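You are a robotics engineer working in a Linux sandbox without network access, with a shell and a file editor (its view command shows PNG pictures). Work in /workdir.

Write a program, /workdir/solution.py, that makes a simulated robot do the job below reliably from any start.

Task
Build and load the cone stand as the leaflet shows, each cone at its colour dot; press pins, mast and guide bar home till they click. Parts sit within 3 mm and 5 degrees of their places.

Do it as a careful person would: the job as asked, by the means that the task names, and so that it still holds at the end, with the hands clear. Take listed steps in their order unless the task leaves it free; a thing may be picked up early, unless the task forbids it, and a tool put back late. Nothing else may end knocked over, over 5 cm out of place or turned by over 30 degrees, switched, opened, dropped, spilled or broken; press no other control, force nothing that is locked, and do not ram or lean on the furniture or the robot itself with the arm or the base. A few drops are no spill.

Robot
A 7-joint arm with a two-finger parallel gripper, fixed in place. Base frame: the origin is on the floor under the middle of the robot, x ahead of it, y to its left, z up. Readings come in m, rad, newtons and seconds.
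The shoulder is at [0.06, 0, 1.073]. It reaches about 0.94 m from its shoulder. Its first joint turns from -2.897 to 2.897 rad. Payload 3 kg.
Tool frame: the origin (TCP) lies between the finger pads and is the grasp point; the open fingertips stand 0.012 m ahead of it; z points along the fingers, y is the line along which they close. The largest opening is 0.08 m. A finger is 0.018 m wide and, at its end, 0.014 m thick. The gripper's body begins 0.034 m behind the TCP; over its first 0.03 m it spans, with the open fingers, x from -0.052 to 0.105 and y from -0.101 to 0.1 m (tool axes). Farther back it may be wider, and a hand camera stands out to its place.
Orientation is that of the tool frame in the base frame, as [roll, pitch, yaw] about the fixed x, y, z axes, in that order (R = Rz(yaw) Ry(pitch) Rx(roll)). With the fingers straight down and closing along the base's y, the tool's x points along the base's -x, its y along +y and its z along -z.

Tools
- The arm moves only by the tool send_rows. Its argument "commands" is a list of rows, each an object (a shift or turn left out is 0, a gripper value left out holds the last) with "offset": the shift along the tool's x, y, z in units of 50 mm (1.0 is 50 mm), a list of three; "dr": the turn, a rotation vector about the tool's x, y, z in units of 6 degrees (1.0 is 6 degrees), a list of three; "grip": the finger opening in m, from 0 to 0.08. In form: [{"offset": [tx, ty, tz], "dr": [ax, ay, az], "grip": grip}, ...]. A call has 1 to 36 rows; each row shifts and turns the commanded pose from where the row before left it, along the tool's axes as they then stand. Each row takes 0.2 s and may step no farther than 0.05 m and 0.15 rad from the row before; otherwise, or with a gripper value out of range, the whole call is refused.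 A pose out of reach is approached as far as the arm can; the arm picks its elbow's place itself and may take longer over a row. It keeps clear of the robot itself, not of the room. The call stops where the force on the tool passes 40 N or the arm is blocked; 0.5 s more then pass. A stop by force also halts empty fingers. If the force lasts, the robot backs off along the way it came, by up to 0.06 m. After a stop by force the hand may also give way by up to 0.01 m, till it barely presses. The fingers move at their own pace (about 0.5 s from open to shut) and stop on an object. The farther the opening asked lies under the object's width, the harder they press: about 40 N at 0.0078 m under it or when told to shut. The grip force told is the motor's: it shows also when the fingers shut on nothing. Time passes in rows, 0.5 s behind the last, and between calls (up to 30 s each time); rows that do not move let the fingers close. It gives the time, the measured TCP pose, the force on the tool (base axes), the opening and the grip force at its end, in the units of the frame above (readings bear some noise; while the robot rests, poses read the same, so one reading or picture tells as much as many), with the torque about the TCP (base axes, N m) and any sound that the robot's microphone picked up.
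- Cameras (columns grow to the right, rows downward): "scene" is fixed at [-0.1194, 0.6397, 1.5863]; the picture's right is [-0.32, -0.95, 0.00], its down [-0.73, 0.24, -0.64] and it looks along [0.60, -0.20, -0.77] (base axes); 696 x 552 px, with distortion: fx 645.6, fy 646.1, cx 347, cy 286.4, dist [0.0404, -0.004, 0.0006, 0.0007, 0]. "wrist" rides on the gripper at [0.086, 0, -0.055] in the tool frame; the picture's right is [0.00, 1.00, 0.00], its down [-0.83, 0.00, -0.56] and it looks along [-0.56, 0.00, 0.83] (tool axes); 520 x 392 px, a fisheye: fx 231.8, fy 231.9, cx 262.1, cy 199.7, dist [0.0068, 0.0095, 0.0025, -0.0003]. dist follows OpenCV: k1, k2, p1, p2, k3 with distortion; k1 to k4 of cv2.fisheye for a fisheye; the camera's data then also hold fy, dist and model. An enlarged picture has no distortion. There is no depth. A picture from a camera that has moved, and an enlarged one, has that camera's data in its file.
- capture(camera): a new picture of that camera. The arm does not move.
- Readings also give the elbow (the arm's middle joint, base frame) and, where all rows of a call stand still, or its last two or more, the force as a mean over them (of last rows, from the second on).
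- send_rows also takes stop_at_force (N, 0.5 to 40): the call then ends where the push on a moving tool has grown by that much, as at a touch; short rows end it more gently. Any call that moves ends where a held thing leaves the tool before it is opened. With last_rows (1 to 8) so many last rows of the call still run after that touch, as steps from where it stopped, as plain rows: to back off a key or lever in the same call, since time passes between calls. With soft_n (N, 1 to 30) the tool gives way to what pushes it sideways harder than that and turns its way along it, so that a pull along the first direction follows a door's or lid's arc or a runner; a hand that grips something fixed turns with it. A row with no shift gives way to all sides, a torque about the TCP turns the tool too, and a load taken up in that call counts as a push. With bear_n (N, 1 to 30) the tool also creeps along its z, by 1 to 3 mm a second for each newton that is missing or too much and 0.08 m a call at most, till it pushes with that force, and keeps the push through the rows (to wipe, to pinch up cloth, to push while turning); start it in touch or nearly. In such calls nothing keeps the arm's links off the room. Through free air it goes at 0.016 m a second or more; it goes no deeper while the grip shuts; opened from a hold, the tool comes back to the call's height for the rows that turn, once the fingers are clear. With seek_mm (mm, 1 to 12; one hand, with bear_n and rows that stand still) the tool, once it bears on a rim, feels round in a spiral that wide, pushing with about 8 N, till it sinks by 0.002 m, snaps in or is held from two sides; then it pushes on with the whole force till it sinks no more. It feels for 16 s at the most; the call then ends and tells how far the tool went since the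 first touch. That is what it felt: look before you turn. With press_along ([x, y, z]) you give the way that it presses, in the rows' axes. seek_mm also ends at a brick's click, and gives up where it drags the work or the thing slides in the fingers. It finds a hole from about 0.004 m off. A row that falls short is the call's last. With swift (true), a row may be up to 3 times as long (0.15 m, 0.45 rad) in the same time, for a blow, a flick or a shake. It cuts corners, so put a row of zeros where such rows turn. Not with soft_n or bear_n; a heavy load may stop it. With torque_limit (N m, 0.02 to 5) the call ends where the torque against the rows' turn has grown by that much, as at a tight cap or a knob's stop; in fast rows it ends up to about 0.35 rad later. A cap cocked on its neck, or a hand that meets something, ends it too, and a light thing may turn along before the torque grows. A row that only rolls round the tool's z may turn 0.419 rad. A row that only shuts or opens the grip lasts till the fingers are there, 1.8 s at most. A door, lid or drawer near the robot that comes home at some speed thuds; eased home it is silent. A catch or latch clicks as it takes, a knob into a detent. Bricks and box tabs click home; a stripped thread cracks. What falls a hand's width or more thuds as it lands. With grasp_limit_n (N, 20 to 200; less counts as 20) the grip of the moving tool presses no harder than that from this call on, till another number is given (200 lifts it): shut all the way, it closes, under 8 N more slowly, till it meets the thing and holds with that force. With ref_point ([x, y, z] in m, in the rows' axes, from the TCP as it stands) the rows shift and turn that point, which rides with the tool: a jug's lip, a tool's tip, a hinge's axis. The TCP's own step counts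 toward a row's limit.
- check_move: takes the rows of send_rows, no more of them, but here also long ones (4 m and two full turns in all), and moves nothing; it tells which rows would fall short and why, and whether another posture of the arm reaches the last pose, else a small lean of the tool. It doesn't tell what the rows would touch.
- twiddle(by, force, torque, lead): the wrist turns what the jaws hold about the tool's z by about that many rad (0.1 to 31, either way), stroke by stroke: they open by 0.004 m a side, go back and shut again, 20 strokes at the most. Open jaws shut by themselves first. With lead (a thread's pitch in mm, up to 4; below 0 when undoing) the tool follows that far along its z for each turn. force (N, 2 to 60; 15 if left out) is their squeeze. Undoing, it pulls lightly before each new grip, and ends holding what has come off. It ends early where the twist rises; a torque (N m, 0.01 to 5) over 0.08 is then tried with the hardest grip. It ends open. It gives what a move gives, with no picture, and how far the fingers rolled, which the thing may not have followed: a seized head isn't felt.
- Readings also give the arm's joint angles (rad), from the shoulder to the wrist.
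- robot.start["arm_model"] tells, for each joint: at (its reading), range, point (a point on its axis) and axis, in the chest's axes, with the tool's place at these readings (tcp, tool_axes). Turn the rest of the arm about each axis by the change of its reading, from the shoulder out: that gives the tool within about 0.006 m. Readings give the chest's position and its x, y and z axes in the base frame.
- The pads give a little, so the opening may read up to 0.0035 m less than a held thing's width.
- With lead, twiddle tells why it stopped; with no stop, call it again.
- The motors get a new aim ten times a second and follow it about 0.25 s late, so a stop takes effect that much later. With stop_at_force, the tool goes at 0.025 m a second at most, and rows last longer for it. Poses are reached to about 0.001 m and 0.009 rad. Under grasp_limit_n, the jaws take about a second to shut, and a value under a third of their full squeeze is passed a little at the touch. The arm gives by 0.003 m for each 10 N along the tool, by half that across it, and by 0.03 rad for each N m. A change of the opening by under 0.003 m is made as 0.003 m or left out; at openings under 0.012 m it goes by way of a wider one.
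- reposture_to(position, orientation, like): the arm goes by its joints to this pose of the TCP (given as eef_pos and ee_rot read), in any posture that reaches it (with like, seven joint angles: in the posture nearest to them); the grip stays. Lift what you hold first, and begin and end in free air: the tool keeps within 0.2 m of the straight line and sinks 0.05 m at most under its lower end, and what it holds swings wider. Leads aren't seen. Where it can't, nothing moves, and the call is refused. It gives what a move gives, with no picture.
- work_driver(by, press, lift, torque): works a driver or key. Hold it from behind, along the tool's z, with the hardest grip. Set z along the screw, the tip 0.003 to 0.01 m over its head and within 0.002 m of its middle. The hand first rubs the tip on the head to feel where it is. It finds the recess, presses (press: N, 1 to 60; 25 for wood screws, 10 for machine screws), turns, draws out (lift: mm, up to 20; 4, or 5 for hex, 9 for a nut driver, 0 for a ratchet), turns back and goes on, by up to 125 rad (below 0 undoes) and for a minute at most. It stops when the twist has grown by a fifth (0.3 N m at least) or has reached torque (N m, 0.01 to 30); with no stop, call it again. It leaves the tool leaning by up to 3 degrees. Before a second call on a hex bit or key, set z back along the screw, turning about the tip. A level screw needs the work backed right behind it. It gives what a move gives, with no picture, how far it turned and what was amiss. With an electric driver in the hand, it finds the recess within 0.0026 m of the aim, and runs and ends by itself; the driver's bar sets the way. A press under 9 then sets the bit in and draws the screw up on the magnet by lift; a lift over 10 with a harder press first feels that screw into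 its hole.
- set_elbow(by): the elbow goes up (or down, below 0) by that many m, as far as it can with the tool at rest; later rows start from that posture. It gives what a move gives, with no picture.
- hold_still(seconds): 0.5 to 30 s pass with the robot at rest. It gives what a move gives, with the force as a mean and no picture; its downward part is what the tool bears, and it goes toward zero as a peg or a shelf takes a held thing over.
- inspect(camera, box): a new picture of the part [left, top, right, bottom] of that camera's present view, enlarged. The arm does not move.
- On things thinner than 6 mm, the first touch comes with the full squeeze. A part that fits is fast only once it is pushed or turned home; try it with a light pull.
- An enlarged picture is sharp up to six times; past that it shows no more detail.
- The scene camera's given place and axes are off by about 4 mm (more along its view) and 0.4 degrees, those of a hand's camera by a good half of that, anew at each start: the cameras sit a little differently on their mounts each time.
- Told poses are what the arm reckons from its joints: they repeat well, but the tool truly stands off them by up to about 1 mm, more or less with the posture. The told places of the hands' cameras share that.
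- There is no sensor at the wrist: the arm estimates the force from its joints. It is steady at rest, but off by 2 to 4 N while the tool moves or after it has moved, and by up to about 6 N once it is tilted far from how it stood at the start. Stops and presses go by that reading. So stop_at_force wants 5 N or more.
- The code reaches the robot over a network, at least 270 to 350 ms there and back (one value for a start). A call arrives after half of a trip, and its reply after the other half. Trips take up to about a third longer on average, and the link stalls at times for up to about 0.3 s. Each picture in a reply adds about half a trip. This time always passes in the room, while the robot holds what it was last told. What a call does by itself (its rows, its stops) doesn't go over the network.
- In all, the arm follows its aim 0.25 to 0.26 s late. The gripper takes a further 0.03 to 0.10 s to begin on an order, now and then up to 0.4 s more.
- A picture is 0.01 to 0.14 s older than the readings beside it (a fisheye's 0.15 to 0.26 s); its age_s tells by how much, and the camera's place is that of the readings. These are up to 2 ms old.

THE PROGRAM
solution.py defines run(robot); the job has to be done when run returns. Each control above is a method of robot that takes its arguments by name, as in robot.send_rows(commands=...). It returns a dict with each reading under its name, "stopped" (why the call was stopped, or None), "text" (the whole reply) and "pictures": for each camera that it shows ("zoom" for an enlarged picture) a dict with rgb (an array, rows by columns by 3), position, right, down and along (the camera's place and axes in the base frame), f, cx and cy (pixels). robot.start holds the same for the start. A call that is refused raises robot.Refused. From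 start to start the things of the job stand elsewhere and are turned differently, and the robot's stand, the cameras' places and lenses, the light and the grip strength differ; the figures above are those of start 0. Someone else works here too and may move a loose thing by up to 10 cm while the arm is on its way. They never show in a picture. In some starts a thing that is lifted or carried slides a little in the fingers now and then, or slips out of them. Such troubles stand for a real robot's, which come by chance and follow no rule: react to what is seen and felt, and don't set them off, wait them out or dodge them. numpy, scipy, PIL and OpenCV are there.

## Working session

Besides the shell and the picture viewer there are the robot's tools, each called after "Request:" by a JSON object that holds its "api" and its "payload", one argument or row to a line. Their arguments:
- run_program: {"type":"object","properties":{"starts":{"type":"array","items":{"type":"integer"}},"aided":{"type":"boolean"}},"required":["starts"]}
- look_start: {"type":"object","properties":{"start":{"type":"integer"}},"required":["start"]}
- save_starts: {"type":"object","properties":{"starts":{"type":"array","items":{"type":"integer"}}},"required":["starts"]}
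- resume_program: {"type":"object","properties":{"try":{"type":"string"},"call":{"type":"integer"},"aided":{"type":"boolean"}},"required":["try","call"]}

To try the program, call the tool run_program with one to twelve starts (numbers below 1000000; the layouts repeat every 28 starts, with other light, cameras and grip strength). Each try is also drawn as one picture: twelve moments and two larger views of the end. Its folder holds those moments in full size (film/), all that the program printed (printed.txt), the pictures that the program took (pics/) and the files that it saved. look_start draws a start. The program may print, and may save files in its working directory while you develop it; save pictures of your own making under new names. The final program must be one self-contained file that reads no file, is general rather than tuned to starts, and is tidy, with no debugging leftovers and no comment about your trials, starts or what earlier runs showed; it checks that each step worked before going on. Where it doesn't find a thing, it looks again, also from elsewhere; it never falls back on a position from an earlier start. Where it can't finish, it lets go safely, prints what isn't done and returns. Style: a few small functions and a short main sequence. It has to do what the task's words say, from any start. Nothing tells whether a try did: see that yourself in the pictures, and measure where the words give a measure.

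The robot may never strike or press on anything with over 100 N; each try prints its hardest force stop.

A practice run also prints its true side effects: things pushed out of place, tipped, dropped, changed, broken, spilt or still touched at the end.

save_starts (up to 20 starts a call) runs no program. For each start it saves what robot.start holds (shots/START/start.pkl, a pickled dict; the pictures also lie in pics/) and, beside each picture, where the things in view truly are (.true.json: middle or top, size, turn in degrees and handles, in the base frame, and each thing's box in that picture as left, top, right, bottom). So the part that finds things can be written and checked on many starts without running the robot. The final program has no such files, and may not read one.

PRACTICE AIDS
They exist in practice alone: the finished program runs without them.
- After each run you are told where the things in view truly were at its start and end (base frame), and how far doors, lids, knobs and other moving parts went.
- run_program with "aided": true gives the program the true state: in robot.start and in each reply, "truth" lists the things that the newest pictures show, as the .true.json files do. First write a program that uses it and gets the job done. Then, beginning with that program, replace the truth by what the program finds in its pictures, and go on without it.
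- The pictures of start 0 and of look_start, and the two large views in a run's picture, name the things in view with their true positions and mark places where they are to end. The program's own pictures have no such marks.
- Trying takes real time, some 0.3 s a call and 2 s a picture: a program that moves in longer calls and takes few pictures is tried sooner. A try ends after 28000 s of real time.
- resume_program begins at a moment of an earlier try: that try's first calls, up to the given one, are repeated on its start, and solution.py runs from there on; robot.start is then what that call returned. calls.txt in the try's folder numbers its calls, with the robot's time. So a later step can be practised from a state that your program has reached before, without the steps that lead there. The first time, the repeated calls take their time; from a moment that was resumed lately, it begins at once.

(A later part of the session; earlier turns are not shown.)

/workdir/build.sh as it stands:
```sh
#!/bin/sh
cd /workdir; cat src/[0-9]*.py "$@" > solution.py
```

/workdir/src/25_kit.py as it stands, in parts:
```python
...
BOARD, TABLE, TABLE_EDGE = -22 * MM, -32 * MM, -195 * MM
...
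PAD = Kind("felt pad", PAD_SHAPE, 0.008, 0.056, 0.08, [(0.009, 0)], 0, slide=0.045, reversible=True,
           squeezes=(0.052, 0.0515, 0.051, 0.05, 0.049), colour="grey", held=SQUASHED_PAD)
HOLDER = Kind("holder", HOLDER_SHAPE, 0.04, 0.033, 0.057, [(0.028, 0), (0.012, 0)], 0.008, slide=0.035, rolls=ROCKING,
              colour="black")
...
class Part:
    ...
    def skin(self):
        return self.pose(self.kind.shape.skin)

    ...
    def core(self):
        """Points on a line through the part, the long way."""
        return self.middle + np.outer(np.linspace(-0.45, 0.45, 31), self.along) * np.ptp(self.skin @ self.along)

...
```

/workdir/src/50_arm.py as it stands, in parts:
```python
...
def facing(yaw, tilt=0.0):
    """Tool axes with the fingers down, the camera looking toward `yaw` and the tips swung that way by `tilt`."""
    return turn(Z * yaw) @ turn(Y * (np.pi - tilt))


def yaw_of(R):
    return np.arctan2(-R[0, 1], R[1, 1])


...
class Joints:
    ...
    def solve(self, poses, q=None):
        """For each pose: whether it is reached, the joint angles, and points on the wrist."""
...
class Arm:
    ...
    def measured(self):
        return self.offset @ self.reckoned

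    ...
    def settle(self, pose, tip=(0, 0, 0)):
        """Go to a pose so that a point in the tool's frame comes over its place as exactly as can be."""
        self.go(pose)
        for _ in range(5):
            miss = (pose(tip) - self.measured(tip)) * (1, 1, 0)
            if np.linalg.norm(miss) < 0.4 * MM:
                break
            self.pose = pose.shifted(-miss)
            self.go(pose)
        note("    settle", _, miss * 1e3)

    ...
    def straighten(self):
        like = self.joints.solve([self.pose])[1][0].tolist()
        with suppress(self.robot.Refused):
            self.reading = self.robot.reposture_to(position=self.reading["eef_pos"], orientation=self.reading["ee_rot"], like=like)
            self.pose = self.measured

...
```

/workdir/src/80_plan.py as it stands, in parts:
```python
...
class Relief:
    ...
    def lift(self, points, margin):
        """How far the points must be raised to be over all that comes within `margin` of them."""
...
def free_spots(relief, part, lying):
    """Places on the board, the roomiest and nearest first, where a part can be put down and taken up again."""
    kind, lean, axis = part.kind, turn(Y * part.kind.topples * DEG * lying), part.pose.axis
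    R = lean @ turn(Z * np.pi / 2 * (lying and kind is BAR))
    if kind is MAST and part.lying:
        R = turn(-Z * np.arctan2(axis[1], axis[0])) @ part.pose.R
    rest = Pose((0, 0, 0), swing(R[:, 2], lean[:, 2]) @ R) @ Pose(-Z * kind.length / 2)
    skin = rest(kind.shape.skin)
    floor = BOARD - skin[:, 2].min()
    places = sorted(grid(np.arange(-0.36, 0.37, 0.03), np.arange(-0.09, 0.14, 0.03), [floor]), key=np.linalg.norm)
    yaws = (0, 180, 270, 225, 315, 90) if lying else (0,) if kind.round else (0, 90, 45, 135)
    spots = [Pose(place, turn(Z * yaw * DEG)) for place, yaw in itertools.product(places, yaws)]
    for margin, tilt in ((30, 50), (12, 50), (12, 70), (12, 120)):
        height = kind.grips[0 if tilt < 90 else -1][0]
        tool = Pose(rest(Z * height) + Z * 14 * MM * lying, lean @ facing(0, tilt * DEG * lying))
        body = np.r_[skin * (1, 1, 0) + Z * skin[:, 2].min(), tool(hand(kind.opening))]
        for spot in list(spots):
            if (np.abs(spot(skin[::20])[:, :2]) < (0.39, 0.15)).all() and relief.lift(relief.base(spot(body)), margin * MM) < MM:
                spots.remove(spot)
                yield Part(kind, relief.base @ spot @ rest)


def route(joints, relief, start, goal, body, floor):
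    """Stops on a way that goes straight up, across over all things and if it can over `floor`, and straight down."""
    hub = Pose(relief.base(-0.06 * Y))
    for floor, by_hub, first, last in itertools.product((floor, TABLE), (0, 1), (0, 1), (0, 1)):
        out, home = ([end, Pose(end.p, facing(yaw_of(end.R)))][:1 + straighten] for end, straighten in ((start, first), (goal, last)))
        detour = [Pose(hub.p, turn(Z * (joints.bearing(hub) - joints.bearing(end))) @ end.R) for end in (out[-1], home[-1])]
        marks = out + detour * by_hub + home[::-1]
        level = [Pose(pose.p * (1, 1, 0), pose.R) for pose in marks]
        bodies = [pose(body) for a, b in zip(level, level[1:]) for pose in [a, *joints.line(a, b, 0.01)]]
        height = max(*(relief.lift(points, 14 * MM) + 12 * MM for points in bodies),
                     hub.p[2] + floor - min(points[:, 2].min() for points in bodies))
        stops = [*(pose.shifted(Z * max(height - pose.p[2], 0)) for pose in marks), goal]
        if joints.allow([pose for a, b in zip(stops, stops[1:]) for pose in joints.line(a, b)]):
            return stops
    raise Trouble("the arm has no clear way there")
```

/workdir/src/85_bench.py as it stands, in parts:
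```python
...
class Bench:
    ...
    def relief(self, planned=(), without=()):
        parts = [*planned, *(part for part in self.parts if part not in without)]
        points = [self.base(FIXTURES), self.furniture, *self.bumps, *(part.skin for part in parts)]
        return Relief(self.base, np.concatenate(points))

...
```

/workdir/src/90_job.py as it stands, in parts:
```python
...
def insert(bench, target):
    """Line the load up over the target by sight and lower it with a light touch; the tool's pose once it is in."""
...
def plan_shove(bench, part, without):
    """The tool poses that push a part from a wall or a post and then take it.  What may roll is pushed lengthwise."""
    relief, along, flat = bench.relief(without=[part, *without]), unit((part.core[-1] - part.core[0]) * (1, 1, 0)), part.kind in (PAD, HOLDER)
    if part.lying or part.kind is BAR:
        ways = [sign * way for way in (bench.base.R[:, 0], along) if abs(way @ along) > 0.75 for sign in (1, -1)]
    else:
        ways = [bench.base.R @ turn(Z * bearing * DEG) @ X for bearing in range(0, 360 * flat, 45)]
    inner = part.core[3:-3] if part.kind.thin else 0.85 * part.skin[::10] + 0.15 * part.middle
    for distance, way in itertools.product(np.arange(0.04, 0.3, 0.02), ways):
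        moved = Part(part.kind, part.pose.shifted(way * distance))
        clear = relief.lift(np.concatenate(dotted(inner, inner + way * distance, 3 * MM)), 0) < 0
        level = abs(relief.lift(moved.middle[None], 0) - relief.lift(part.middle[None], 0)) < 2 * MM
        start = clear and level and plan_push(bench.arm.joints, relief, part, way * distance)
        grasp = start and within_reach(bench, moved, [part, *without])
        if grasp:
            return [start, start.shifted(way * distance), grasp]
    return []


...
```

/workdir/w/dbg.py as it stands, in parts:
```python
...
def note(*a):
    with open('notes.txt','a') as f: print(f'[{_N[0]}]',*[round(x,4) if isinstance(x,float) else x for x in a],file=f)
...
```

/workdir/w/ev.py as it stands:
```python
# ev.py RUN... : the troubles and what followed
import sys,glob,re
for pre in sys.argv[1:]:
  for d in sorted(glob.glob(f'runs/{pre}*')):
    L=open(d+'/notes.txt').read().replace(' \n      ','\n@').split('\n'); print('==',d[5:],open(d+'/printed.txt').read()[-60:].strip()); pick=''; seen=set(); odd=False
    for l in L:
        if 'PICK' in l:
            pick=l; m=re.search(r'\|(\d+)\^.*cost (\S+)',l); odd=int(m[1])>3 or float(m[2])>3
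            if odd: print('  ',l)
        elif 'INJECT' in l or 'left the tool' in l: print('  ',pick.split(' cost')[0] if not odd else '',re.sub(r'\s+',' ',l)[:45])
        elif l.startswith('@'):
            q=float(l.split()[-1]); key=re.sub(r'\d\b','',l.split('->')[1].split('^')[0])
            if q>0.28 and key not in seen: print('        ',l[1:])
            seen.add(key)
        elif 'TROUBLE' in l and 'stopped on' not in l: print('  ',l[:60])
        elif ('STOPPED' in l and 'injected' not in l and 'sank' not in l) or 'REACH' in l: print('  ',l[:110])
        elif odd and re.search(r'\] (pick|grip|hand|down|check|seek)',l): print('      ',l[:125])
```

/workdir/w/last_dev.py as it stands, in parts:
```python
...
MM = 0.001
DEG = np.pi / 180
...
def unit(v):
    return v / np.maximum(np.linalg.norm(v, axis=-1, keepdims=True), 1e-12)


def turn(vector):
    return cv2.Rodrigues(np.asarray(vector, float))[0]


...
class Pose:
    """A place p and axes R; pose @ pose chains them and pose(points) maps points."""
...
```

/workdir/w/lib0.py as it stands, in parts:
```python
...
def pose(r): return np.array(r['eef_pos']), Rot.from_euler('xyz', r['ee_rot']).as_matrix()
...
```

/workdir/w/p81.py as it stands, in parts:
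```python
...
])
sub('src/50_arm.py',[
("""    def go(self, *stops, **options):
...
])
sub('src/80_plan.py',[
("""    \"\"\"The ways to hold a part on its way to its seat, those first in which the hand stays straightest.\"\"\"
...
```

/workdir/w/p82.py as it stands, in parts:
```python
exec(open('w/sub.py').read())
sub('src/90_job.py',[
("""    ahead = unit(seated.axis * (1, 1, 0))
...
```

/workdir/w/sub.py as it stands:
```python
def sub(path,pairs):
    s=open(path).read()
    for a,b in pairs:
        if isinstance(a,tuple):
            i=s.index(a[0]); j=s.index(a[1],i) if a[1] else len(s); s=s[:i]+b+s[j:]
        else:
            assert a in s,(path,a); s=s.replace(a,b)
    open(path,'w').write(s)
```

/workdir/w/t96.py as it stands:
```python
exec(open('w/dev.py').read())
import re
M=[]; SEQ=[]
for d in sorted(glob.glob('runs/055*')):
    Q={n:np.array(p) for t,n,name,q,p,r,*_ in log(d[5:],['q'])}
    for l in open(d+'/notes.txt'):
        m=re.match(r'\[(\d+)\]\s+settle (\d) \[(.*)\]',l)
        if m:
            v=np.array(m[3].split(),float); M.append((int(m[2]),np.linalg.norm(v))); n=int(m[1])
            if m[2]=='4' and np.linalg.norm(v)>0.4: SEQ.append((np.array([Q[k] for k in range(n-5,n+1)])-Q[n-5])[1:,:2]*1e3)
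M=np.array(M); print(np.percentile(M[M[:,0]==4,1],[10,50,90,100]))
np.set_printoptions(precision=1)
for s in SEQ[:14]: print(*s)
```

```bash
cd /workdir; sed -i "s/if m\[2\]=='4' and np.linalg.norm(v)>0.4:/if m[2]=='4' and all(k in Q for k in range(n-5,n+1)):/" w/t96.py; python3 w/t96.py
```

```text
[0.3882 0.5734 0.8224 1.1662]
[0. 0.] [ 1.1 -0.6] [-0.1  0.7] [1.1 0.5] [ 0.4 -0.6]
[-0.5  1.7] [0.  0.4] [0.4 1.1] [-1.   0.6] [0.5 1.2]
[ 0.  -0.1] [-0.9  0.5] [-1.3 -0.4] [-0.1  0.1] [-0.1  0.1]
[-0.2  0. ] [-1.5 -0.3] [-0.4 -0.9] [-0.1  0.1] [-1.6 -0.3]
[1.6 0.1] [-0.1  0.2] [1.3 0.5] [-0.1  0.2] [1.1 0.5]
[-0.4  1.1] [0.1 0. ] [-0.4  1.3] [-0.2  0.1] [-0.3  0.1]
[-1.3 -0.5] [-1.3 -0.5] [ 0.1 -0.2] [-1.2 -0.5] [ 0.  -0.1]
[0.7 1.7] [-0.4  1.2] [0.6 1.6] [0.3 0.3] [-0.4  1.4]
[ 1.4 -0.6] [0.2 0.2] [0.2 0.2] [ 0.5 -0.9] [ 0.4 -0.9]
[-1.7  1.4] [-0.4  1.4] [-1.5  1.5] [-0.5  0.3] [-1.4  1.5]
[ 0.3 -1.1] [-0.9  0.1] [-0.6 -1.2] [0.1 0. ] [ 0.2 -0.1]
[ 1.1 -0.1] [1.1 0. ] [0.  0.9] [ 1.2 -0.1] [ 1.2 -0.1]
[ 1.4 -1.1] [0.2 0.1] [ 1.3 -0.1] [ 0.1 -1.3] [1.3 0. ]
[-1.3  0.9] [0.1 1. ] [-0.1 -0.2] [-1.1  0.9] [-0.2  0.9]
```

```bash
cd /workdir; python3 - <<'E'
import sys; sys.path.insert(0,'w')
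from sub import sub
sub('src/50_arm.py',[('''        for _ in range(5):
            miss = (pose(tip) - self.measured(tip)) * (1, 1, 0)
            if np.linalg.norm(miss) < 0.4 * MM:
''','''        for tolerance in (0.35, 0.45, 0.55, 0.65, 0.75):
            miss = (pose(tip) - self.measured(tip)) * (1, 1, 0)
            if np.linalg.norm(miss) < tolerance * MM:
'''),('note("    settle", _, miss * 1e3)','note("    settle", tolerance, miss * 1e3)'),
('''        like = self.joints.solve([self.pose])[1][0].tolist()
        with suppress(self.robot.Refused):
            self.reading = self.robot.reposture_to(position=self.reading["eef_pos"], orientation=self.reading["ee_rot"], like=like)
''','''        now, like = self.reading, self.joints.solve([self.pose])[1][0].tolist()
        with suppress(self.robot.Refused):
            self.reading = self.robot.reposture_to(position=now["eef_pos"], orientation=now["ee_rot"], like=like)
''')])
sub('src/80_plan.py',[('''            if (np.abs(spot(skin[::20])[:, :2]) < (0.39, 0.15)).all() and relief.lift(relief.base(spot(body)), margin * MM) < MM:
''','''            on_board = (np.abs(spot(skin[::20])[:, :2]) < (0.39, 0.15)).all()
            if on_board and relief.lift(relief.base(spot(body)), margin * MM) < MM:
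'''),('''        out, home = ([end, Pose(end.p, facing(yaw_of(end.R)))][:1 + straighten] for end, straighten in ((start, first), (goal, last)))
''','''        out, home = ([end, Pose(end.p, facing(yaw_of(end.R)))][:count] for end, count in ((start, first), (goal, last)))
'''),('itertools.product((floor, TABLE), (0, 1), (0, 1), (0, 1))','itertools.product((floor, TABLE), (0, 1), (1, 2), (1, 2))')])
sub('src/90_job.py',[('''    relief, along, flat = bench.relief(without=[part, *without]), unit((part.core[-1] - part.core[0]) * (1, 1, 0)), part.kind in (PAD, HOLDER)
''','''    relief, along = bench.relief(without=[part, *without]), unit(part.along * (1, 1, 0))
'''),('''        ways = [bench.base.R @ turn(Z * bearing * DEG) @ X for bearing in range(0, 360 * flat, 45)]
''','''        ways = [bench.base.R @ turn(Z * bearing * DEG) @ X for bearing in range(0, 360, 45) if part.kind in (PAD, HOLDER)]
''')])
E
./build.sh w/dbg.py
```

```text
(no output)
```

Request:
{"api": "run_program", "payload": {
  "starts": [225,227,228,231,232,233,234,235,236,237,252,253],
  "aided": true
}}

```text
start 225: the program ran to its end; ended at 1205 s after 539 calls; force stops 0; side effects: none; picture: runs/056_start225/film.png
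truly, at the start (base frame, m): felt pad middle [0.739, 0.414, 0.76], turned -45.0 degrees; cone holder middle [0.453, 0.374, 0.769], turned -165.0 degrees; overlock cone middle [0.215, 0.735, 0.804], turned -110.0 degrees; felt pad middle [0.804, 0.349, 0.76], turned -45.0 degrees; cone holder middle [0.511, 0.332, 0.769], turned -148.0 degrees; overlock cone middle [0.366, 0.73, 0.804], turned 131.0 degrees; felt pad middle [0.675, 0.35, 0.76], turned -45.0 degrees; cone holder middle [0.632, 0.277, 0.769], turned 80.0 degrees; overlock cone middle [0.318, 0.663, 0.804], turned -136.0 degrees; felt pad middle [0.74, 0.285, 0.76], turned -45.0 degrees; cone holder middle [0.654, 0.155, 0.769], turned 75.0 degrees; overlock cone middle [0.344, 0.853, 0.804], turned -123.0 degrees; spool pin middle [0.315, 0.513, 0.791], turned -45.0 degrees; spool pin middle [0.35, 0.477, 0.791], turned -45.0 degrees; spool pin middle [0.385, 0.442, 0.791], turned -45.0 degrees; spool pin middle [0.421, 0.407, 0.791], turned -45.0 degrees
truly, at the end (base frame, m): felt pad middle [0.51, 0.461, 0.775], turned -50.0 degrees; overlock cone middle [0.399, 0.572, 0.834], turned -127.0 degrees; felt pad middle [0.565, 0.406, 0.775], turned -67.0 degrees; overlock cone middle [0.454, 0.517, 0.834], turned 158.0 degrees; felt pad middle [0.455, 0.517, 0.775], turned 3.0 degrees; overlock cone middle [0.509, 0.462, 0.834], turned -160.0 degrees; felt pad middle [0.399, 0.571, 0.775], turned 13.0 degrees; overlock cone middle [0.565, 0.407, 0.834], turned -65.0 degrees; guide mast middle [0.523, 0.53, 0.86], turned -44.0 degrees; thread guide bar middle [0.523, 0.53, 0.967], turned 136.0 degrees; cone stand base middle [0.494, 0.5, 0.765], turned -45.0 degrees; cone stand kit board middle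 [0.492, 0.499, 0.757], turned -45.0 degrees
The stand is built and loaded.

start 227: the program ran to its end; ended at 690 s after 340 calls; force stops 0; side effects: none; picture: runs/056_start227/film.png
truly, at the start (base frame, m): felt pad middle [0.704, 0.378, 0.76], turned -45.0 degrees; cone holder middle [0.486, 0.276, 0.769], turned 11.0 degrees; overlock cone middle [0.129, 0.667, 0.804], turned 50.0 degrees; felt pad middle [0.769, 0.313, 0.76], turned -45.0 degrees; cone holder middle [0.584, 0.222, 0.769], turned -120.0 degrees; overlock cone middle [0.302, 0.646, 0.804], turned -48.0 degrees; felt pad middle [0.64, 0.315, 0.76], turned -45.0 degrees; cone holder middle [0.559, 0.295, 0.769], turned 137.0 degrees; overlock cone middle [0.2, 0.535, 0.804], turned 152.0 degrees; felt pad middle [0.705, 0.25, 0.76], turned -45.0 degrees; cone holder middle [0.535, 0.139, 0.765], turned -56.0 degrees; overlock cone middle [0.258, 0.786, 0.804], turned 133.0 degrees; spool pin middle [0.279, 0.477, 0.791], turned -45.0 degrees; spool pin middle [0.315, 0.442, 0.791], turned -45.0 degrees; spool pin middle [0.35, 0.407, 0.791], turned -45.0 degrees; spool pin middle [0.385, 0.371, 0.791], turned -45.0 degrees
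truly, at the end (base frame, m): felt pad middle [0.475, 0.425, 0.775], turned -110.0 degrees; overlock cone middle [0.365, 0.535, 0.834], turned 26.0 degrees; felt pad middle [0.53, 0.372, 0.775], turned 10.0 degrees; overlock cone middle [0.42, 0.482, 0.834], turned -22.0 degrees; felt pad middle [0.42, 0.481, 0.775], turned 6.0 degrees; overlock cone middle [0.475, 0.426, 0.834], turned 122.0 degrees; felt pad middle [0.364, 0.536, 0.775], turned 13.0 degrees; overlock cone middle [0.531, 0.371, 0.834], turned 58.0 degrees; guide mast middle [0.488, 0.495, 0.86], turned 136.0 degrees; thread guide bar middle [0.488, 0.495, 0.967], turned -44.0 degrees; cone stand base middle [0.459, 0.465, 0.765], turned -45.0 degrees; cone stand kit board middle [0.456, 0.463, 0.757], turned -45.0 degrees
The stand is built and loaded.

start 228: the program ran to its end; ended at 681 s after 335 calls; force stops 0; side effects: none; picture: runs/056_start228/film.png
truly, at the start (base frame, m): felt pad middle [0.598, 0.414, 0.76], turned -45.0 degrees; cone holder middle [0.314, 0.365, 0.769], turned 27.0 degrees; overlock cone middle [0.119, 0.735, 0.804], turned 65.0 degrees; felt pad middle [0.663, 0.349, 0.76], turned -45.0 degrees; cone holder middle [0.403, 0.304, 0.769], turned -45.0 degrees; overlock cone middle [0.226, 0.707, 0.804], turned -45.0 degrees; felt pad middle [0.534, 0.35, 0.76], turned -45.0 degrees; cone holder middle [0.512, 0.239, 0.769], turned 116.0 degrees; overlock cone middle [0.159, 0.6, 0.804], turned -140.0 degrees; felt pad middle [0.599, 0.285, 0.76], turned -45.0 degrees; cone holder middle [0.51, 0.124, 0.769], turned -92.0 degrees; overlock cone middle [0.25, 0.813, 0.804], turned 25.0 degrees; spool pin middle [0.173, 0.513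, 0.791], turned -45.0 degrees; spool pin middle [0.209, 0.477, 0.791], turned -45.0 degrees; spool pin middle [0.244, 0.442, 0.791], turned -45.0 degrees; spool pin middle [0.279, 0.407, 0.791], turned -45.0 degrees
truly, at the end (base frame, m): felt pad middle [0.368, 0.461, 0.775], turned -42.0 degrees; cone holder middle [0.423, 0.405, 0.799], turned 15.0 degrees; overlock cone middle [0.257, 0.572, 0.834], turned 70.0 degrees; felt pad middle [0.423, 0.406, 0.775], turned -25.0 degrees; overlock cone middle [0.313, 0.516, 0.834], turned -62.0 degrees; felt pad middle [0.313, 0.517, 0.775], turned -11.0 degrees; overlock cone middle [0.368, 0.462, 0.834], turned -173.0 degrees; felt pad middle [0.257, 0.572, 0.775], turned 38.0 degrees; overlock cone middle [0.423, 0.406, 0.834], turned 40.0 degrees; guide mast middle [0.381, 0.53, 0.86], turned 135.0 degrees; thread guide bar middle [0.381, 0.53, 0.967], turned -46.0 degrees; cone stand base middle [0.352, 0.5, 0.765], turned -45.0 degrees; cone stand kit board middle [0.35, 0.499, 0.757], turned -45.0 degrees
The stand is built and loaded.

start 231: the program ran to its end; ended at 900 s after 442 calls; force stops 1, the hardest at 43 N; side effects: none; picture: runs/056_start231/film.png
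truly, at the start (base frame, m): felt pad middle [0.668, 0.414, 0.76], turned -45.0 degrees; cone holder middle [0.39, 0.37, 0.769], turned -83.0 degrees; overlock cone middle [0.086, 0.691, 0.804], turned 13.0 degrees; felt pad middle [0.733, 0.349, 0.76], turned -45.0 degrees; cone holder middle [0.45, 0.314, 0.769], turned -73.0 degrees; overlock cone middle [0.299, 0.814, 0.804], turned -29.0 degrees; felt pad middle [0.605, 0.35, 0.76], turned -45.0 degrees; cone holder middle [0.562, 0.26, 0.769], turned -3.0 degrees; overlock cone middle [0.222, 0.659, 0.804], turned -22.0 degrees; felt pad middle [0.67, 0.285, 0.76], turned -45.0 degrees; cone holder middle [0.469, 0.248, 0.769], turned 58.0 degrees; overlock cone middle [0.169, 0.781, 0.804], turned -5.0 degrees; spool pin middle [0.244, 0.513, 0.791], turned -45.0 degrees; spool pin middle [0.279, 0.477, 0.791], turned -45.0 degrees; spool pin middle [0.315, 0.442, 0.791], turned -45.0 degrees; spool pin middle [0.35, 0.407, 0.791], turned -45.0 degrees
truly, at the end (base frame, m): felt pad middle [0.494, 0.406, 0.775], turned -141.0 degrees; overlock cone middle [0.328, 0.573, 0.834], turned -19.0 degrees; felt pad middle [0.439, 0.461, 0.775], turned 28.0 degrees; overlock cone middle [0.384, 0.517, 0.834], turned -4.0 degrees; felt pad middle [0.383, 0.517, 0.775], turned -5.0 degrees; overlock cone middle [0.439, 0.46, 0.834], turned -42.0 degrees; felt pad middle [0.328, 0.572, 0.775], turned 11.0 degrees; overlock cone middle [0.494, 0.406, 0.834], turned -95.0 degrees; guide mast middle [0.452, 0.53, 0.86], turned 135.0 degrees; thread guide bar middle [0.452, 0.53, 0.967], turned -45.0 degrees; cone stand base middle [0.423, 0.5, 0.765], turned -45.0 degrees; cone stand kit board middle [0.421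, 0.499, 0.757], turned -45.0 degrees
The stand is built and loaded.

start 232: the program ran to its end; ended at 867 s after 425 calls; force stops 0; side effects: none; picture: runs/056_start232/film.png
truly, at the start (base frame, m): felt pad middle [0.597, 0.414, 0.76], turned -45.0 degrees; cone holder middle [0.335, 0.359, 0.769], turned -144.0 degrees; overlock cone middle [0.094, 0.691, 0.804], turned 151.0 degrees; felt pad middle [0.662, 0.349, 0.76], turned -45.0 degrees; cone holder middle [0.452, 0.315, 0.769], turned 164.0 degrees; overlock cone middle [0.236, 0.682, 0.804], turned -146.0 degrees; felt pad middle [0.534, 0.35, 0.76], turned -45.0 degrees; cone holder middle [0.484, 0.242, 0.769], turned -179.0 degrees; overlock cone middle [0.117, 0.595, 0.804], turned -158.0 degrees; felt pad middle [0.599, 0.285, 0.76], turned -45.0 degrees; cone holder middle [0.563, 0.103, 0.755], turned -55.0 degrees; overlock cone middle [0.124, 0.817, 0.804], turned 155.0 degrees; spool pin middle [0.173, 0.513, 0.791], turned -45.0 degrees; spool pin middle [0.209, 0.477, 0.791], turned -45.0 degrees; spool pin middle [0.244, 0.442, 0.791], turned -45.0 degrees; spool pin middle [0.279, 0.407, 0.791], turned -45.0 degrees
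truly, at the end (base frame, m): felt pad middle [0.423, 0.406, 0.775], turned -100.0 degrees; overlock cone middle [0.257, 0.573, 0.834], turned 151.0 degrees; felt pad middle [0.367, 0.461, 0.775], turned 28.0 degrees; overlock cone middle [0.313, 0.517, 0.834], turned -156.0 degrees; felt pad middle [0.312, 0.517, 0.775], turned -7.0 degrees; overlock cone middle [0.367, 0.461, 0.834], turned -141.0 degrees; felt pad middle [0.257, 0.571, 0.775], turned 13.0 degrees; overlock cone middle [0.423, 0.406, 0.834], turned 152.0 degrees; guide mast middle [0.381, 0.53, 0.86], turned 135.0 degrees; thread guide bar middle [0.381, 0.53, 0.967], turned -45.0 degrees; cone stand base middle [0.352, 0.5, 0.765], turned -45.0 degrees; cone stand kit board middle [0.35, 0.499, 0.757], turned -45.0 degrees
The stand is built and loaded.

start 233: the program ran to its end; ended at 685 s after 349 calls; force stops 0; side effects: none; picture: runs/056_start233/film.png
truly, at the start (base frame, m): felt pad middle [0.703, 0.378, 0.76], turned -45.0 degrees; cone holder middle [0.445, 0.311, 0.769], turned -45.0 degrees; overlock cone middle [0.099, 0.635, 0.804], turned -59.0 degrees; felt pad middle [0.769, 0.313, 0.76], turned -45.0 degrees; cone holder middle [0.585, 0.253, 0.769], turned 150.0 degrees; overlock cone middle [0.231, 0.687, 0.804], turned 64.0 degrees; felt pad middle [0.64, 0.315, 0.76], turned -45.0 degrees; cone holder middle [0.49, 0.261, 0.769], turned 159.0 degrees; overlock cone middle [0.247, 0.587, 0.804], turned -45.0 degrees; felt pad middle [0.705, 0.25, 0.76], turned -45.0 degrees; cone holder middle [0.681, 0.076, 0.755], turned -132.0 degrees; overlock cone middle [0.267, 0.771, 0.804], turned 62.0 degrees; spool pin middle [0.279,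 0.477, 0.791], turned -45.0 degrees; spool pin middle [0.315, 0.442, 0.791], turned -45.0 degrees; spool pin middle [0.35, 0.407, 0.791], turned -45.0 degrees; spool pin middle [0.385, 0.371, 0.791], turned -45.0 degrees
truly, at the end (base frame, m): felt pad middle [0.474, 0.426, 0.775], turned -91.0 degrees; overlock cone middle [0.363, 0.536, 0.834], turned -84.0 degrees; felt pad middle [0.529, 0.37, 0.775], turned -42.0 degrees; overlock cone middle [0.419, 0.481, 0.834], turned 77.0 degrees; felt pad middle [0.418, 0.481, 0.775], turned -7.0 degrees; overlock cone middle [0.474, 0.426, 0.834], turned -75.0 degrees; felt pad middle [0.364, 0.536, 0.775], turned 28.0 degrees; overlock cone middle [0.529, 0.37, 0.834], turned 62.0 degrees; guide mast middle [0.487, 0.494, 0.86], turned 135.0 degrees; thread guide bar middle [0.487, 0.494, 0.967], turned -45.0 degrees; cone stand base middle [0.458, 0.465, 0.765], turned -45.0 degrees; cone stand kit board middle [0.456, 0.463, 0.757], turned -45.0 degrees
The stand is built and loaded.

start 234: the program ran to its end; ended at 1379 s after 618 calls; force stops 0; side effects: none; picture: runs/056_start234/film.png
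truly, at the start (base frame, m): felt pad middle [0.703, 0.449, 0.76], turned -45.0 degrees; cone holder middle [0.413, 0.413, 0.769], turned -114.0 degrees; overlock cone middle [0.2, 0.791, 0.804], turned 71.0 degrees; felt pad middle [0.769, 0.384, 0.76], turned -45.0 degrees; cone holder middle [0.521, 0.33, 0.769], turned -54.0 degrees; overlock cone middle [0.332, 0.743, 0.804], turned -45.0 degrees; felt pad middle [0.64, 0.385, 0.76], turned -45.0 degrees; cone holder middle [0.595, 0.313, 0.769], turned -60.0 degrees; overlock cone middle [0.159, 0.631, 0.804], turned 32.0 degrees; felt pad middle [0.705, 0.32, 0.76], turned -45.0 degrees; cone holder middle [0.616, 0.203, 0.769], turned -93.0 degrees; overlock cone middle [0.301, 0.832, 0.804], turned -16.0 degrees; spool pin middle [0.279, 0.548, 0.791], turned -45.0 degrees; spool pin middle [0.315, 0.513, 0.791], turned -45.0 degrees; spool pin middle [0.35, 0.477, 0.791], turned -45.0 degrees; spool pin middle [0.385, 0.442, 0.791], turned -45.0 degrees
truly, at the end (base frame, m): felt pad middle [0.474, 0.497, 0.775], turned -170.0 degrees; overlock cone middle [0.363, 0.608, 0.834], turned 57.0 degrees; felt pad middle [0.529, 0.441, 0.775], turned 132.0 degrees; overlock cone middle [0.419, 0.552, 0.834], turned -29.0 degrees; felt pad middle [0.419, 0.551, 0.775], turned -10.0 degrees; overlock cone middle [0.474, 0.497, 0.834], turned -18.0 degrees; felt pad middle [0.363, 0.608, 0.775], turned 7.0 degrees; overlock cone middle [0.528, 0.442, 0.834], turned 18.0 degrees; guide mast middle [0.487, 0.565, 0.86], turned -45.0 degrees; thread guide bar middle [0.57, 0.313, 0.763], turned 130.0 degrees; cone stand base middle [0.458, 0.536, 0.765], turned -45.0 degrees; cone stand kit board middle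 [0.456, 0.534, 0.757], turned -45.0 degrees
Stopped (guide bar: the arm was stopped on its way; it is not to be seen in the fingers; it is not in sight and within reach). Not fitted: guide bar

start 235: the program ran to its end; ended at 711 s after 348 calls; force stops 0; side effects: none; picture: runs/056_start235/film.png
truly, at the start (base frame, m): felt pad middle [0.598, 0.414, 0.76], turned -45.0 degrees; cone holder middle [0.353, 0.333, 0.769], turned -103.0 degrees; overlock cone middle [0.04, 0.718, 0.804], turned -145.0 degrees; felt pad middle [0.663, 0.349, 0.76], turned -45.0 degrees; cone holder middle [0.403, 0.304, 0.769], turned -45.0 degrees; overlock cone middle [0.252, 0.721, 0.804], turned 98.0 degrees; felt pad middle [0.534, 0.35, 0.76], turned -45.0 degrees; cone holder middle [0.445, 0.24, 0.769], turned -45.0 degrees; overlock cone middle [0.116, 0.594, 0.804], turned -103.0 degrees; felt pad middle [0.599, 0.285, 0.76], turned -45.0 degrees; cone holder middle [0.509, 0.164, 0.769], turned -22.0 degrees; overlock cone middle [0.094, 0.791, 0.804], turned 144.0 degrees; spool pin middle [0.173, 0.513, 0.791], turned -45.0 degrees; spool pin middle [0.209, 0.477, 0.791], turned -45.0 degrees; spool pin middle [0.244, 0.442, 0.791], turned -45.0 degrees; spool pin middle [0.279, 0.407, 0.791], turned -45.0 degrees
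truly, at the end (base frame, m): felt pad middle [0.423, 0.406, 0.775], turned 53.0 degrees; overlock cone middle [0.258, 0.572, 0.834], turned -163.0 degrees; felt pad middle [0.368, 0.461, 0.775], turned 31.0 degrees; overlock cone middle [0.313, 0.518, 0.834], turned 111.0 degrees; felt pad middle [0.313, 0.516, 0.775], turned -16.0 degrees; overlock cone middle [0.368, 0.461, 0.834], turned -124.0 degrees; felt pad middle [0.257, 0.572, 0.775], turned 5.0 degrees; overlock cone middle [0.423, 0.406, 0.834], turned 125.0 degrees; guide mast middle [0.381, 0.53, 0.86], turned 135.0 degrees; thread guide bar middle [0.381, 0.53, 0.967], turned -45.0 degrees; cone stand base middle [0.352, 0.5, 0.765], turned -45.0 degrees; cone stand kit board middle [0.35, 0.499, 0.757], turned -45.0 degrees
The stand is built and loaded.

start 236: the program ran to its end; ended at 1948 s after 942 calls; force stops 0; side effects: none; picture: runs/056_start236/film.png
truly, at the start (base frame, m): felt pad middle [0.739, 0.414, 0.76], turned -45.0 degrees; cone holder middle [0.468, 0.369, 0.769], turned -122.0 degrees; overlock cone middle [0.189, 0.716, 0.804], turned 134.0 degrees; felt pad middle [0.804, 0.349, 0.76], turned -45.0 degrees; cone holder middle [0.609, 0.225, 0.769], turned 75.0 degrees; overlock cone middle [0.351, 0.663, 0.804], turned 14.0 degrees; felt pad middle [0.675, 0.35, 0.76], turned -45.0 degrees; cone holder middle [0.643, 0.289, 0.769], turned -2.0 degrees; overlock cone middle [0.263, 0.569, 0.804], turned -168.0 degrees; felt pad middle [0.74, 0.285, 0.76], turned -45.0 degrees; cone holder middle [0.676, 0.185, 0.769], turned 80.0 degrees; overlock cone middle [0.367, 0.772, 0.804], turned 113.0 degrees; spool pin middle [0.315, 0.513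, 0.791], turned -45.0 degrees; spool pin middle [0.35, 0.477, 0.791], turned -45.0 degrees; spool pin middle [0.385, 0.442, 0.791], turned -45.0 degrees; spool pin middle [0.421, 0.407, 0.791], turned -45.0 degrees
truly, at the end (base frame, m): felt pad middle [0.564, 0.406, 0.775], turned -63.0 degrees; overlock cone middle [0.4, 0.572, 0.834], turned 115.0 degrees; felt pad middle [0.51, 0.461, 0.775], turned -90.0 degrees; overlock cone middle [0.455, 0.517, 0.834], turned 36.0 degrees; felt pad middle [0.454, 0.517, 0.775], turned -9.0 degrees; overlock cone middle [0.51, 0.462, 0.834], turned 167.0 degrees; felt pad middle [0.399, 0.572, 0.775], turned 18.0 degrees; overlock cone middle [0.565, 0.406, 0.834], turned 117.0 degrees; guide mast middle [0.523, 0.53, 0.86], turned -44.0 degrees; thread guide bar middle [0.523, 0.53, 0.967], turned -44.0 degrees; cone stand base middle [0.493, 0.501, 0.765], turned -45.0 degrees; cone stand kit board middle [0.491, 0.499, 0.757], turned -45.0 degrees
The stand is built and loaded.

start 237: the program ran to its end; ended at 674 s after 341 calls; force stops 0; side effects: none; picture: runs/056_start237/film.png
truly, at the start (base frame, m): felt pad middle [0.704, 0.308, 0.76], turned -45.0 degrees; cone holder middle [0.445, 0.253, 0.769], turned 56.0 degrees; overlock cone middle [0.208, 0.642, 0.804], turned -104.0 degrees; felt pad middle [0.769, 0.243, 0.76], turned -45.0 degrees; cone holder middle [0.544, 0.188, 0.769], turned -158.0 degrees; overlock cone middle [0.335, 0.614, 0.804], turned 151.0 degrees; felt pad middle [0.64, 0.244, 0.76], turned -45.0 degrees; cone holder middle [0.593, 0.149, 0.769], turned 52.0 degrees; overlock cone middle [0.274, 0.559, 0.804], turned -144.0 degrees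; felt pad middle [0.705, 0.179, 0.76], turned -45.0 degrees; cone holder middle [0.781, 0.145, 0.765], turned 111.0 degrees; overlock cone middle [0.297, 0.714, 0.804], turned 12.0 degrees; spool pin middle [0.279, 0.407, 0.791], turned -45.0 degrees; spool pin middle [0.315, 0.371, 0.791], turned -45.0 degrees; spool pin middle [0.35, 0.336, 0.791], turned -45.0 degrees; spool pin middle [0.385, 0.301, 0.791], turned -45.0 degrees
truly, at the end (base frame, m): felt pad middle [0.529, 0.299, 0.775], turned -180.0 degrees; overlock cone middle [0.363, 0.465, 0.834], turned -123.0 degrees; felt pad middle [0.418, 0.41, 0.775], turned 26.0 degrees; overlock cone middle [0.418, 0.41, 0.834], turned 180.0 degrees; felt pad middle [0.474, 0.355, 0.775], turned -73.0 degrees; overlock cone middle [0.473, 0.356, 0.834], turned 135.0 degrees; felt pad middle [0.363, 0.465, 0.775], turned 11.0 degrees; overlock cone middle [0.528, 0.299, 0.834], turned -23.0 degrees; guide mast middle [0.487, 0.424, 0.86], turned -45.0 degrees; thread guide bar middle [0.487, 0.424, 0.967], turned 135.0 degrees; cone stand base middle [0.458, 0.394, 0.765], turned -45.0 degrees; cone stand kit board middle [0.456, 0.393, 0.757], turned -45.0 degrees
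The stand is built and loaded.

start 252: the program ran to its end; ended at 699 s after 343 calls; force stops 0; side effects: none; picture: runs/056_start252/film.png
truly, at the start (base frame, m): felt pad middle [0.739, 0.414, 0.76], turned -45.0 degrees; cone holder middle [0.623, 0.316, 0.769], turned -141.0 degrees; overlock cone middle [0.234, 0.712, 0.804], turned -45.0 degrees; felt pad middle [0.804, 0.349, 0.76], turned -45.0 degrees; cone holder middle [0.537, 0.318, 0.769], turned 0.0 degrees; overlock cone middle [0.366, 0.667, 0.804], turned -132.0 degrees; felt pad middle [0.675, 0.35, 0.76], turned -45.0 degrees; cone holder middle [0.634, 0.25, 0.769], turned -162.0 degrees; overlock cone middle [0.236, 0.584, 0.804], turned 112.0 degrees; felt pad middle [0.74, 0.285, 0.76], turned -45.0 degrees; cone holder middle [0.46, 0.341, 0.769], turned -146.0 degrees; overlock cone middle [0.301, 0.774, 0.804], turned -45.0 degrees; spool pin middle [0.315, 0.513, 0.791], turned -45.0 degrees; spool pin middle [0.35, 0.477, 0.791], turned -45.0 degrees; spool pin middle [0.385, 0.442, 0.791], turned -45.0 degrees; spool pin middle [0.421, 0.407, 0.791], turned -45.0 degrees
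truly, at the end (base frame, m): felt pad middle [0.564, 0.406, 0.775], turned -130.0 degrees; overlock cone middle [0.399, 0.571, 0.834], turned -65.0 degrees; felt pad middle [0.509, 0.461, 0.775], turned 69.0 degrees; overlock cone middle [0.454, 0.516, 0.834], turned -101.0 degrees; felt pad middle [0.454, 0.516, 0.775], turned -7.0 degrees; overlock cone middle [0.509, 0.461, 0.834], turned 90.0 degrees; felt pad middle [0.399, 0.572, 0.775], turned 21.0 degrees; overlock cone middle [0.565, 0.406, 0.834], turned -36.0 degrees; guide mast middle [0.523, 0.53, 0.86], turned -45.0 degrees; thread guide bar middle [0.523, 0.53, 0.967], turned -45.0 degrees; cone stand base middle [0.493, 0.5, 0.765], turned -45.0 degrees; cone stand kit board middle [0.491, 0.499, 0.757], turned -45.0 degrees
The stand is built and loaded.

start 253: the program ran to its end; ended at 976 s after 509 calls; force stops 0; side effects: none; picture: runs/056_start253/film.png
truly, at the start (base frame, m): felt pad middle [0.739, 0.414, 0.76], turned -45.0 degrees; cone holder middle [0.453, 0.374, 0.769], turned -165.0 degrees; overlock cone middle [0.215, 0.735, 0.804], turned -110.0 degrees; felt pad middle [0.804, 0.349, 0.76], turned -45.0 degrees; cone holder middle [0.511, 0.332, 0.769], turned -148.0 degrees; overlock cone middle [0.366, 0.73, 0.804], turned 131.0 degrees; felt pad middle [0.675, 0.35, 0.76], turned -45.0 degrees; cone holder middle [0.632, 0.277, 0.769], turned 80.0 degrees; overlock cone middle [0.318, 0.663, 0.804], turned -136.0 degrees; felt pad middle [0.74, 0.285, 0.76], turned -45.0 degrees; cone holder middle [0.654, 0.155, 0.769], turned 75.0 degrees; overlock cone middle [0.344, 0.854, 0.804], turned -123.0 degrees; spool pin middle [0.315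, 0.513, 0.791], turned -45.0 degrees; spool pin middle [0.35, 0.477, 0.791], turned -45.0 degrees; spool pin middle [0.385, 0.442, 0.791], turned -45.0 degrees; spool pin middle [0.421, 0.407, 0.791], turned -45.0 degrees
truly, at the end (base frame, m): felt pad middle [0.565, 0.406, 0.775], turned -81.0 degrees; overlock cone middle [0.398, 0.572, 0.834], turned -134.0 degrees; felt pad middle [0.51, 0.461, 0.775], turned 13.0 degrees; overlock cone middle [0.454, 0.517, 0.834], turned 154.0 degrees; felt pad middle [0.399, 0.571, 0.775], turned 5.0 degrees; overlock cone middle [0.508, 0.462, 0.834], turned -159.0 degrees; felt pad middle [0.455, 0.517, 0.775], turned 2.0 degrees; overlock cone middle [0.565, 0.406, 0.834], turned -54.0 degrees; guide mast middle [0.523, 0.53, 0.86], turned -45.0 degrees; thread guide bar middle [0.523, 0.53, 0.967], turned 135.0 degrees; cone stand base middle [0.493, 0.501, 0.765], turned -45.0 degrees; cone stand kit board middle [0.491, 0.499, 0.757], turned -45.0 degrees
The stand is built and loaded.
```

```bash
cd /workdir; sed -i "s/        elif 'INJECT' in l or 'left the tool' in l:/        elif 'left the tool' in l and 'PICK felt' in pick: pass\n        elif 'INJECT' in l or 'left the tool' in l:/; s/odd=int(m\[1\])>3 or float(m\[2\])>3/odd=(int(m[1])>25 or float(m[2])>3) and not ('hold' in l and float(m[2])<6)/" w/ev.py; python3 w/ev.py 056 | cut -c1-150
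```

```text
== 056_start225 The stand is built and loaded.
   [37] PICK pin(-135,-102,21|0^-151) [43] STOPPED stopped in row 6: the held thing
         pin(-23,-70,-17|90^21) -> pin(-24,-69,-19|91^23) 0.49
         pin(141,-105,-19|92^37) -> pin(141,-106,-20|92^-138) 0.65
   [220] PICK pin(141,-106,-18|90^-138) cost 5.71 rise 13 -138 50
       [225] pick q 0.61 [-1.6 -0.2  0.5] 2.2552
   [225] PICK pin(139,-106,-18|90^39) cost 6.45 rise 13 39 30
       [231] pick q 0.48 [ 0.1  1.7 -0.8] 2.1332
       [234] grip 0.0065 31.6 [-1.3  0.6  0.7]
       [236] hand q 0.59 0.59 [ 0.7 -0.1 -1.6] [ 0.6 -0.7 -1.3] [ 0.9 -0.3 -0. ] 0.0065 31.9
       [254] down 5.9 of 0.0 [ 2.7 -2.3] [1.4, -1.9, 6.4] False 135 60
       [258] check q 0.38 [-0.3  0.7  0.4] [ 2.4 -2.4 57.2]
   [471] PICK red(-356,161,33|0^-22) cost 4.79 rise 0 122 45
       [473] pick q 0.70 [ 0.9 -0.9  1.1] 0.2681
       [476] grip 0.0456 31.8 [-0.4  0.4  0.6]
       [480] hand q 0.45 0.45 [-0.3 -0.3  0.7] [ 0.1 -0.   0.3] [-0.3  0.4 -0. ] 0.0456 31.7
       [483] down -0.3 of 0.0 [ 0.1 -0.1] [-1.1, -2.0, 3.8] False -180 46
       [487] check q 0.70 [1.4 0.3 0.7] [-0.5 -0.1 57.3]
== 056_start227 The stand is built and loaded.
== 056_start228 The stand is built and loaded.
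== 056_start231 The stand is built and loaded.
   [116]   STOPPED stopped in row 2: the force on the tool passed its limit at 43 N (the readings are from after 
== 056_start232 The stand is built and loaded.
   [180] TROUBLE it is no longer where it was
         hold(150,-85,-12|0^0) -> hold(150,-83,-2|0^-121) 0.72
== 056_start233 The stand is built and loaded.
== 056_start234 it is not in sight and within reach). Not fitted: guide bar
   [327] PICK guid(238,-89,-1|0^0) [338] STOPPED stopped in row 4: the held thin
   [388] PICK guid(238,-58,-16|102^1) cost 7.04 rise 12 86 34
       [395] pick q 0.37 [0.4 0.1 0.3] 1.3475
       [398] grip 0.0203 35.7 [ 0.3  0.6 -2.7]
       [404] hand q 0.10 0.11 [-2.8 -0.2  2.4] [-2.8 -0.2  2.4] [0.3 0.1 0.3] 0.0191 36.2
   [404] TROUBLE it is not to be seen in the fingers
         guid(238,-58,-16|102^1) -> guid(238,-59,-7|71^-5) 0.29
   [459] TROUBLE it is not in sight and within reach
   [497] TROUBLE it is not in sight and within reach
   [541] TROUBLE it is not in sight and within reach
   [585] TROUBLE it is not in sight and within reach
   [617] TROUBLE it is not in sight and within reach
== 056_start235 The stand is built and loaded.
== 056_start236 The stand is built and loaded.
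   [39] PICK pin(16,-102,20|0^101) [45] STOPPED stopped in row 3: the held thing
         pin(16,-102,20|0^101) -> pin(16,-101,21|0^144) 0.74
   [110] PICK pin(-85,-101,20|0^-176) [116] STOPPED stopped in row 3: the held thin
         pin(-85,-101,20|0^-176) -> pin(-88,-103,21|5^-160) 0.66
   [166] PICK pin(-135,-102,20|0^154) [172] STOPPED stopped in row 7: the held thin
         pin(-36,-60,-18|81^21) -> pin(-36,-61,-18|89^22) 0.62
         pin(-133,-69,-18|89^35) -> pin(-133,-68,-18|90^36) 0.56
   [311] TROUBLE it is not in sight and within reach
         pin(-133,-68,-16|95^-147) -> pin(-133,-68,-18|89^36) 0.57
   [355] TROUBLE it is not in sight and within reach
         pin(-134,-68,-18|90^36) -> pin(-133,-70,-20|90^-143) 0.56
   [399] TROUBLE it is not in sight and within reach
         pin(-133,-70,-18|90^-143) -> pin(-133,-69,-20|89^36) 0.55
         pin(-133,-69,-18|90^36) -> pin(-166,-77,-19|92^53) 0.56
   [501] PICK pin(-166,-77,-18|90^53) cost 5.69 rise 12 53 10
       [503] pick q 0.57 [-0.8  1.4 -0.3] 0.7367
       [506] grip 0.0064 35.0 [ 0.6  0.4 -1.1]
       [511] hand q 0.49 0.49 [ 0.1  0.  -0.6] [ 0.1  0.  -0.6] [0.1 0.2 0. ] 0.0064 34.9
       [518] check q 0.57 [-0.2 -0.4 -1.2] [ -1.  -57.3   0.7]
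   [518] PICK pin(209,-90,-18|90^-91) cost 10.99 rise 13 -91 30
       [523] pick q 0.67 [0.1 0.7 0.4] 0.1014
       [526] grip 0.0065 34.8 [ 0.9  0.  -2.4]
       [529] hand q 0.63 0.63 [ 0.8 -0.   0.4] [ 0.6 -0.4  0.7] [ 0.5 -0.2 -0. ] 0.0065 35.4
       [551] down 5.3 of 0.0 [-2.4  1.5] [-1.4, -0.5, 1.0] False 150 60
       [555] check q 0.38 [-0.  -0.4  0.1] [-0.8  1.  57.3]
   [771] PICK mast(166,128,83|0^178) [778] STOPPED stopped in row 4: the held thin
         mast(166,128,83|0^178) -> mast(165,129,83|0^-100) 0.74
         mast(226,-106,-19|91^180) -> mast(215,-89,-1|91^-180) 0.54
   [826] PICK mast(165,129,83|0^-100) [833] STOPPED stopped in row 4: the held thin
         mast(241,-106,-17|91^-1) -> mast(260,-89,-2|90^0) 0.47
== 056_start237 The stand is built and loaded.
== 056_start252 The stand is built and loaded.
== 056_start253 The stand is built and loaded.
   [36] PICK pin(-84,-102,21|0^162) [42] STOPPED stopped in row 3: the held thing
         pin(-84,-102,21|0^162) -> pin(-84,-101,21|0^159) 0.68
   [314] PICK yell(-252,89,33|0^180) [320] STOPPED stopped in row 7: the held thin
         yell(-252,89,33|0^180) -> yell(-254,91,33|0^99) 0.68
   [368] PICK yell(-254,91,33|0^-154) [374] STOPPED stopped in row 5: the held thin
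   [440] PICK red(-355,161,23|0^77) cost 4.86 rise 0 111 45
       [445] pick q 0.23 [ 0.8 -0.5  1.2] 0.1254
       [448] grip 0.0466 35.7 [-0.9  0.3  0.4]
       [452] hand q 0.20 0.40 [-7.4 -0.1 -4.9] [-6.7  0.1 -5.7] [-0.2  0.7  0. ] 0.0466 34.8
       [454] down -0.7 of 0.0 [ 0.3 -0. ] [-1.9, -2.9, 4.0] False -180 46
       [458] check q 0.61 [1.5 0.2 0.6] [-0.2  0.1 57.3]
```

```bash
cd /workdir; awk '/^\[327\] PICK/,0' runs/056_start234/notes.txt | cut -c1-170 | head -70; cat w/show.py
```

```text
[327] PICK guid(238,-89,-1|0^0) cost 0.19 rise 0 0 0
[330] doubt q 0.40
[334] pick q 0.34 [ 0.  -0.2  0.3] 0.8024
[337] grip 0.0152 36.6 [0.3 0.6 0.2]
[338]   STOPPED stopped in row 4: the held thing left the tool; the commanded pose is now the measured one
[338] TROUBLE the arm was stopped on its way
[388] found 
      guid(238,-89,-1|0^0) -> guid(238,-57,-15|102^1) 0.27 
      guid(-0,58,199|0^1) -> guid(86,51,194|88^-5) -0.01 
      guid(239,-54,-20|3^1) -> guid(238,-58,-15|102^1) 0.32 
      guid(28,-35,-22|1^-0) -> guid(10,-39,-20|29^-1) 0.02 
      guid(662,177,49|27^-131) -> guid(632,128,64|52^-140) 0.06
[388] PICK guid(238,-58,-16|102^1) cost 7.04 rise 12 86 34
[391] doubt q 0.35
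[395] pick q 0.37 [0.4 0.1 0.3] 1.3475
[398] grip 0.0203 35.7 [ 0.3  0.6 -2.7]
[404] hand q 0.10 0.11 [-2.8 -0.2  2.4] [-2.8 -0.2  2.4] [0.3 0.1 0.3] 0.0191 36.2
[404] TROUBLE it is not to be seen in the fingers
[459] found 
      guid(238,-58,-16|102^1) -> guid(238,-59,-7|71^-5) 0.29 
      guid(-240,0,-15|100^-90) -> guid(-234,-357,3|46^-88) -0.22 
      guid(242,-62,-6|3^-5) -> guid(238,-59,-7|71^-5) 0.29 
      guid(-388,-186,-21|2^-179) -> guid(-378,-190,-24|176^180) -0.07 
      guid(200,-147,-20|1^-180) -> guid(179,-152,-21|162^180) 0.03
[459] TROUBLE it is not in sight and within reach
[497] found 
      guid(238,-59,-8|71^-5) -> guid(238,-59,-7|71^-5) 0.29 
      guid(233,-61,-6|5^-5) -> guid(238,-59,-8|71^-5) 0.28 
      guid(621,231,81|32^29) -> guid(656,254,52|38^37) -0.02
[497] TROUBLE it is not in sight and within reach
[541] found 
      guid(238,-59,-8|71^-5) -> guid(237,-59,-7|71^-5) 0.29 
      guid(250,-60,-14|7^-4) -> guid(238,-59,-7|71^-5) 0.30 
      guid(26,-44,-0|0^-179) -> guid(27,-46,-4|24^179) 0.03 
      guid(223,-72,-23|2^176) -> guid(238,-59,-7|71^175) 0.29
[541] TROUBLE it is not in sight and within reach
[585] found 
      guid(238,-59,-8|71^-5) -> guid(237,-59,-8|71^-5) 0.28 
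      guid(243,-62,-7|4^175) -> guid(238,-59,-8|71^175) 0.28 
      guid(23,-45,-1|0^-179) -> guid(148,-50,0|32^177) 0.06 
      guid(-270,-148,3|16^178) -> guid(-257,-144,-3|23^179) -0.02
[585] TROUBLE it is not in sight and within reach
[617] found 
      guid(237,-59,-8|71^-5) -> guid(237,-59,-8|72^-5) 0.28 
      guid(244,-63,-5|4^-5) -> guid(238,-59,-8|71^-5) 0.28
[617] TROUBLE it is not in sight and within reach
[617] END Traceback (most recent call last):
  File "solution.py", line 1711, in run
    do_next_job(bench)
    ~~~~~~~~~~~^^^^^^^
  File "solution.py", line 1703, in do_next_job
    raise Trouble(f"{bench.jobs[0][0].name}: " + "; ".join(dict.fromkeys(troubles or ["it does not go home"])))
<run_path>.Trouble: guide bar: the arm was stopped on its way; it is not to be seen in the fingers; it is not in sight and within reach

# show.py RUN tags calls... : overlays (red = guess, green = fit)
exec(open('w/dev.py').read())
run,tags=sys.argv[1],sys.argv[2].split(','); calls=list(map(int,sys.argv[3:])); ims=[]
for t,n,vs,a,b in log(run,tags):
    if not calls or n in calls:
        im=draw(vs[0],[(a.kind.shape,a.pose,(0,0,255)),(b.kind.shape,b.pose)]); cv2.putText(im,f'{t} {n}',(5,20),0,0.7,(255,255,0),2); ims.append(im)
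mont(ims,'w/a.png',3 if len(ims)<=6 else 4,1 if len(ims)<=6 else 0.8)
```

```bash
cd /workdir; python3 w/show.py 056_start234 pick,hand 395 404
```

```text
(no output)
```

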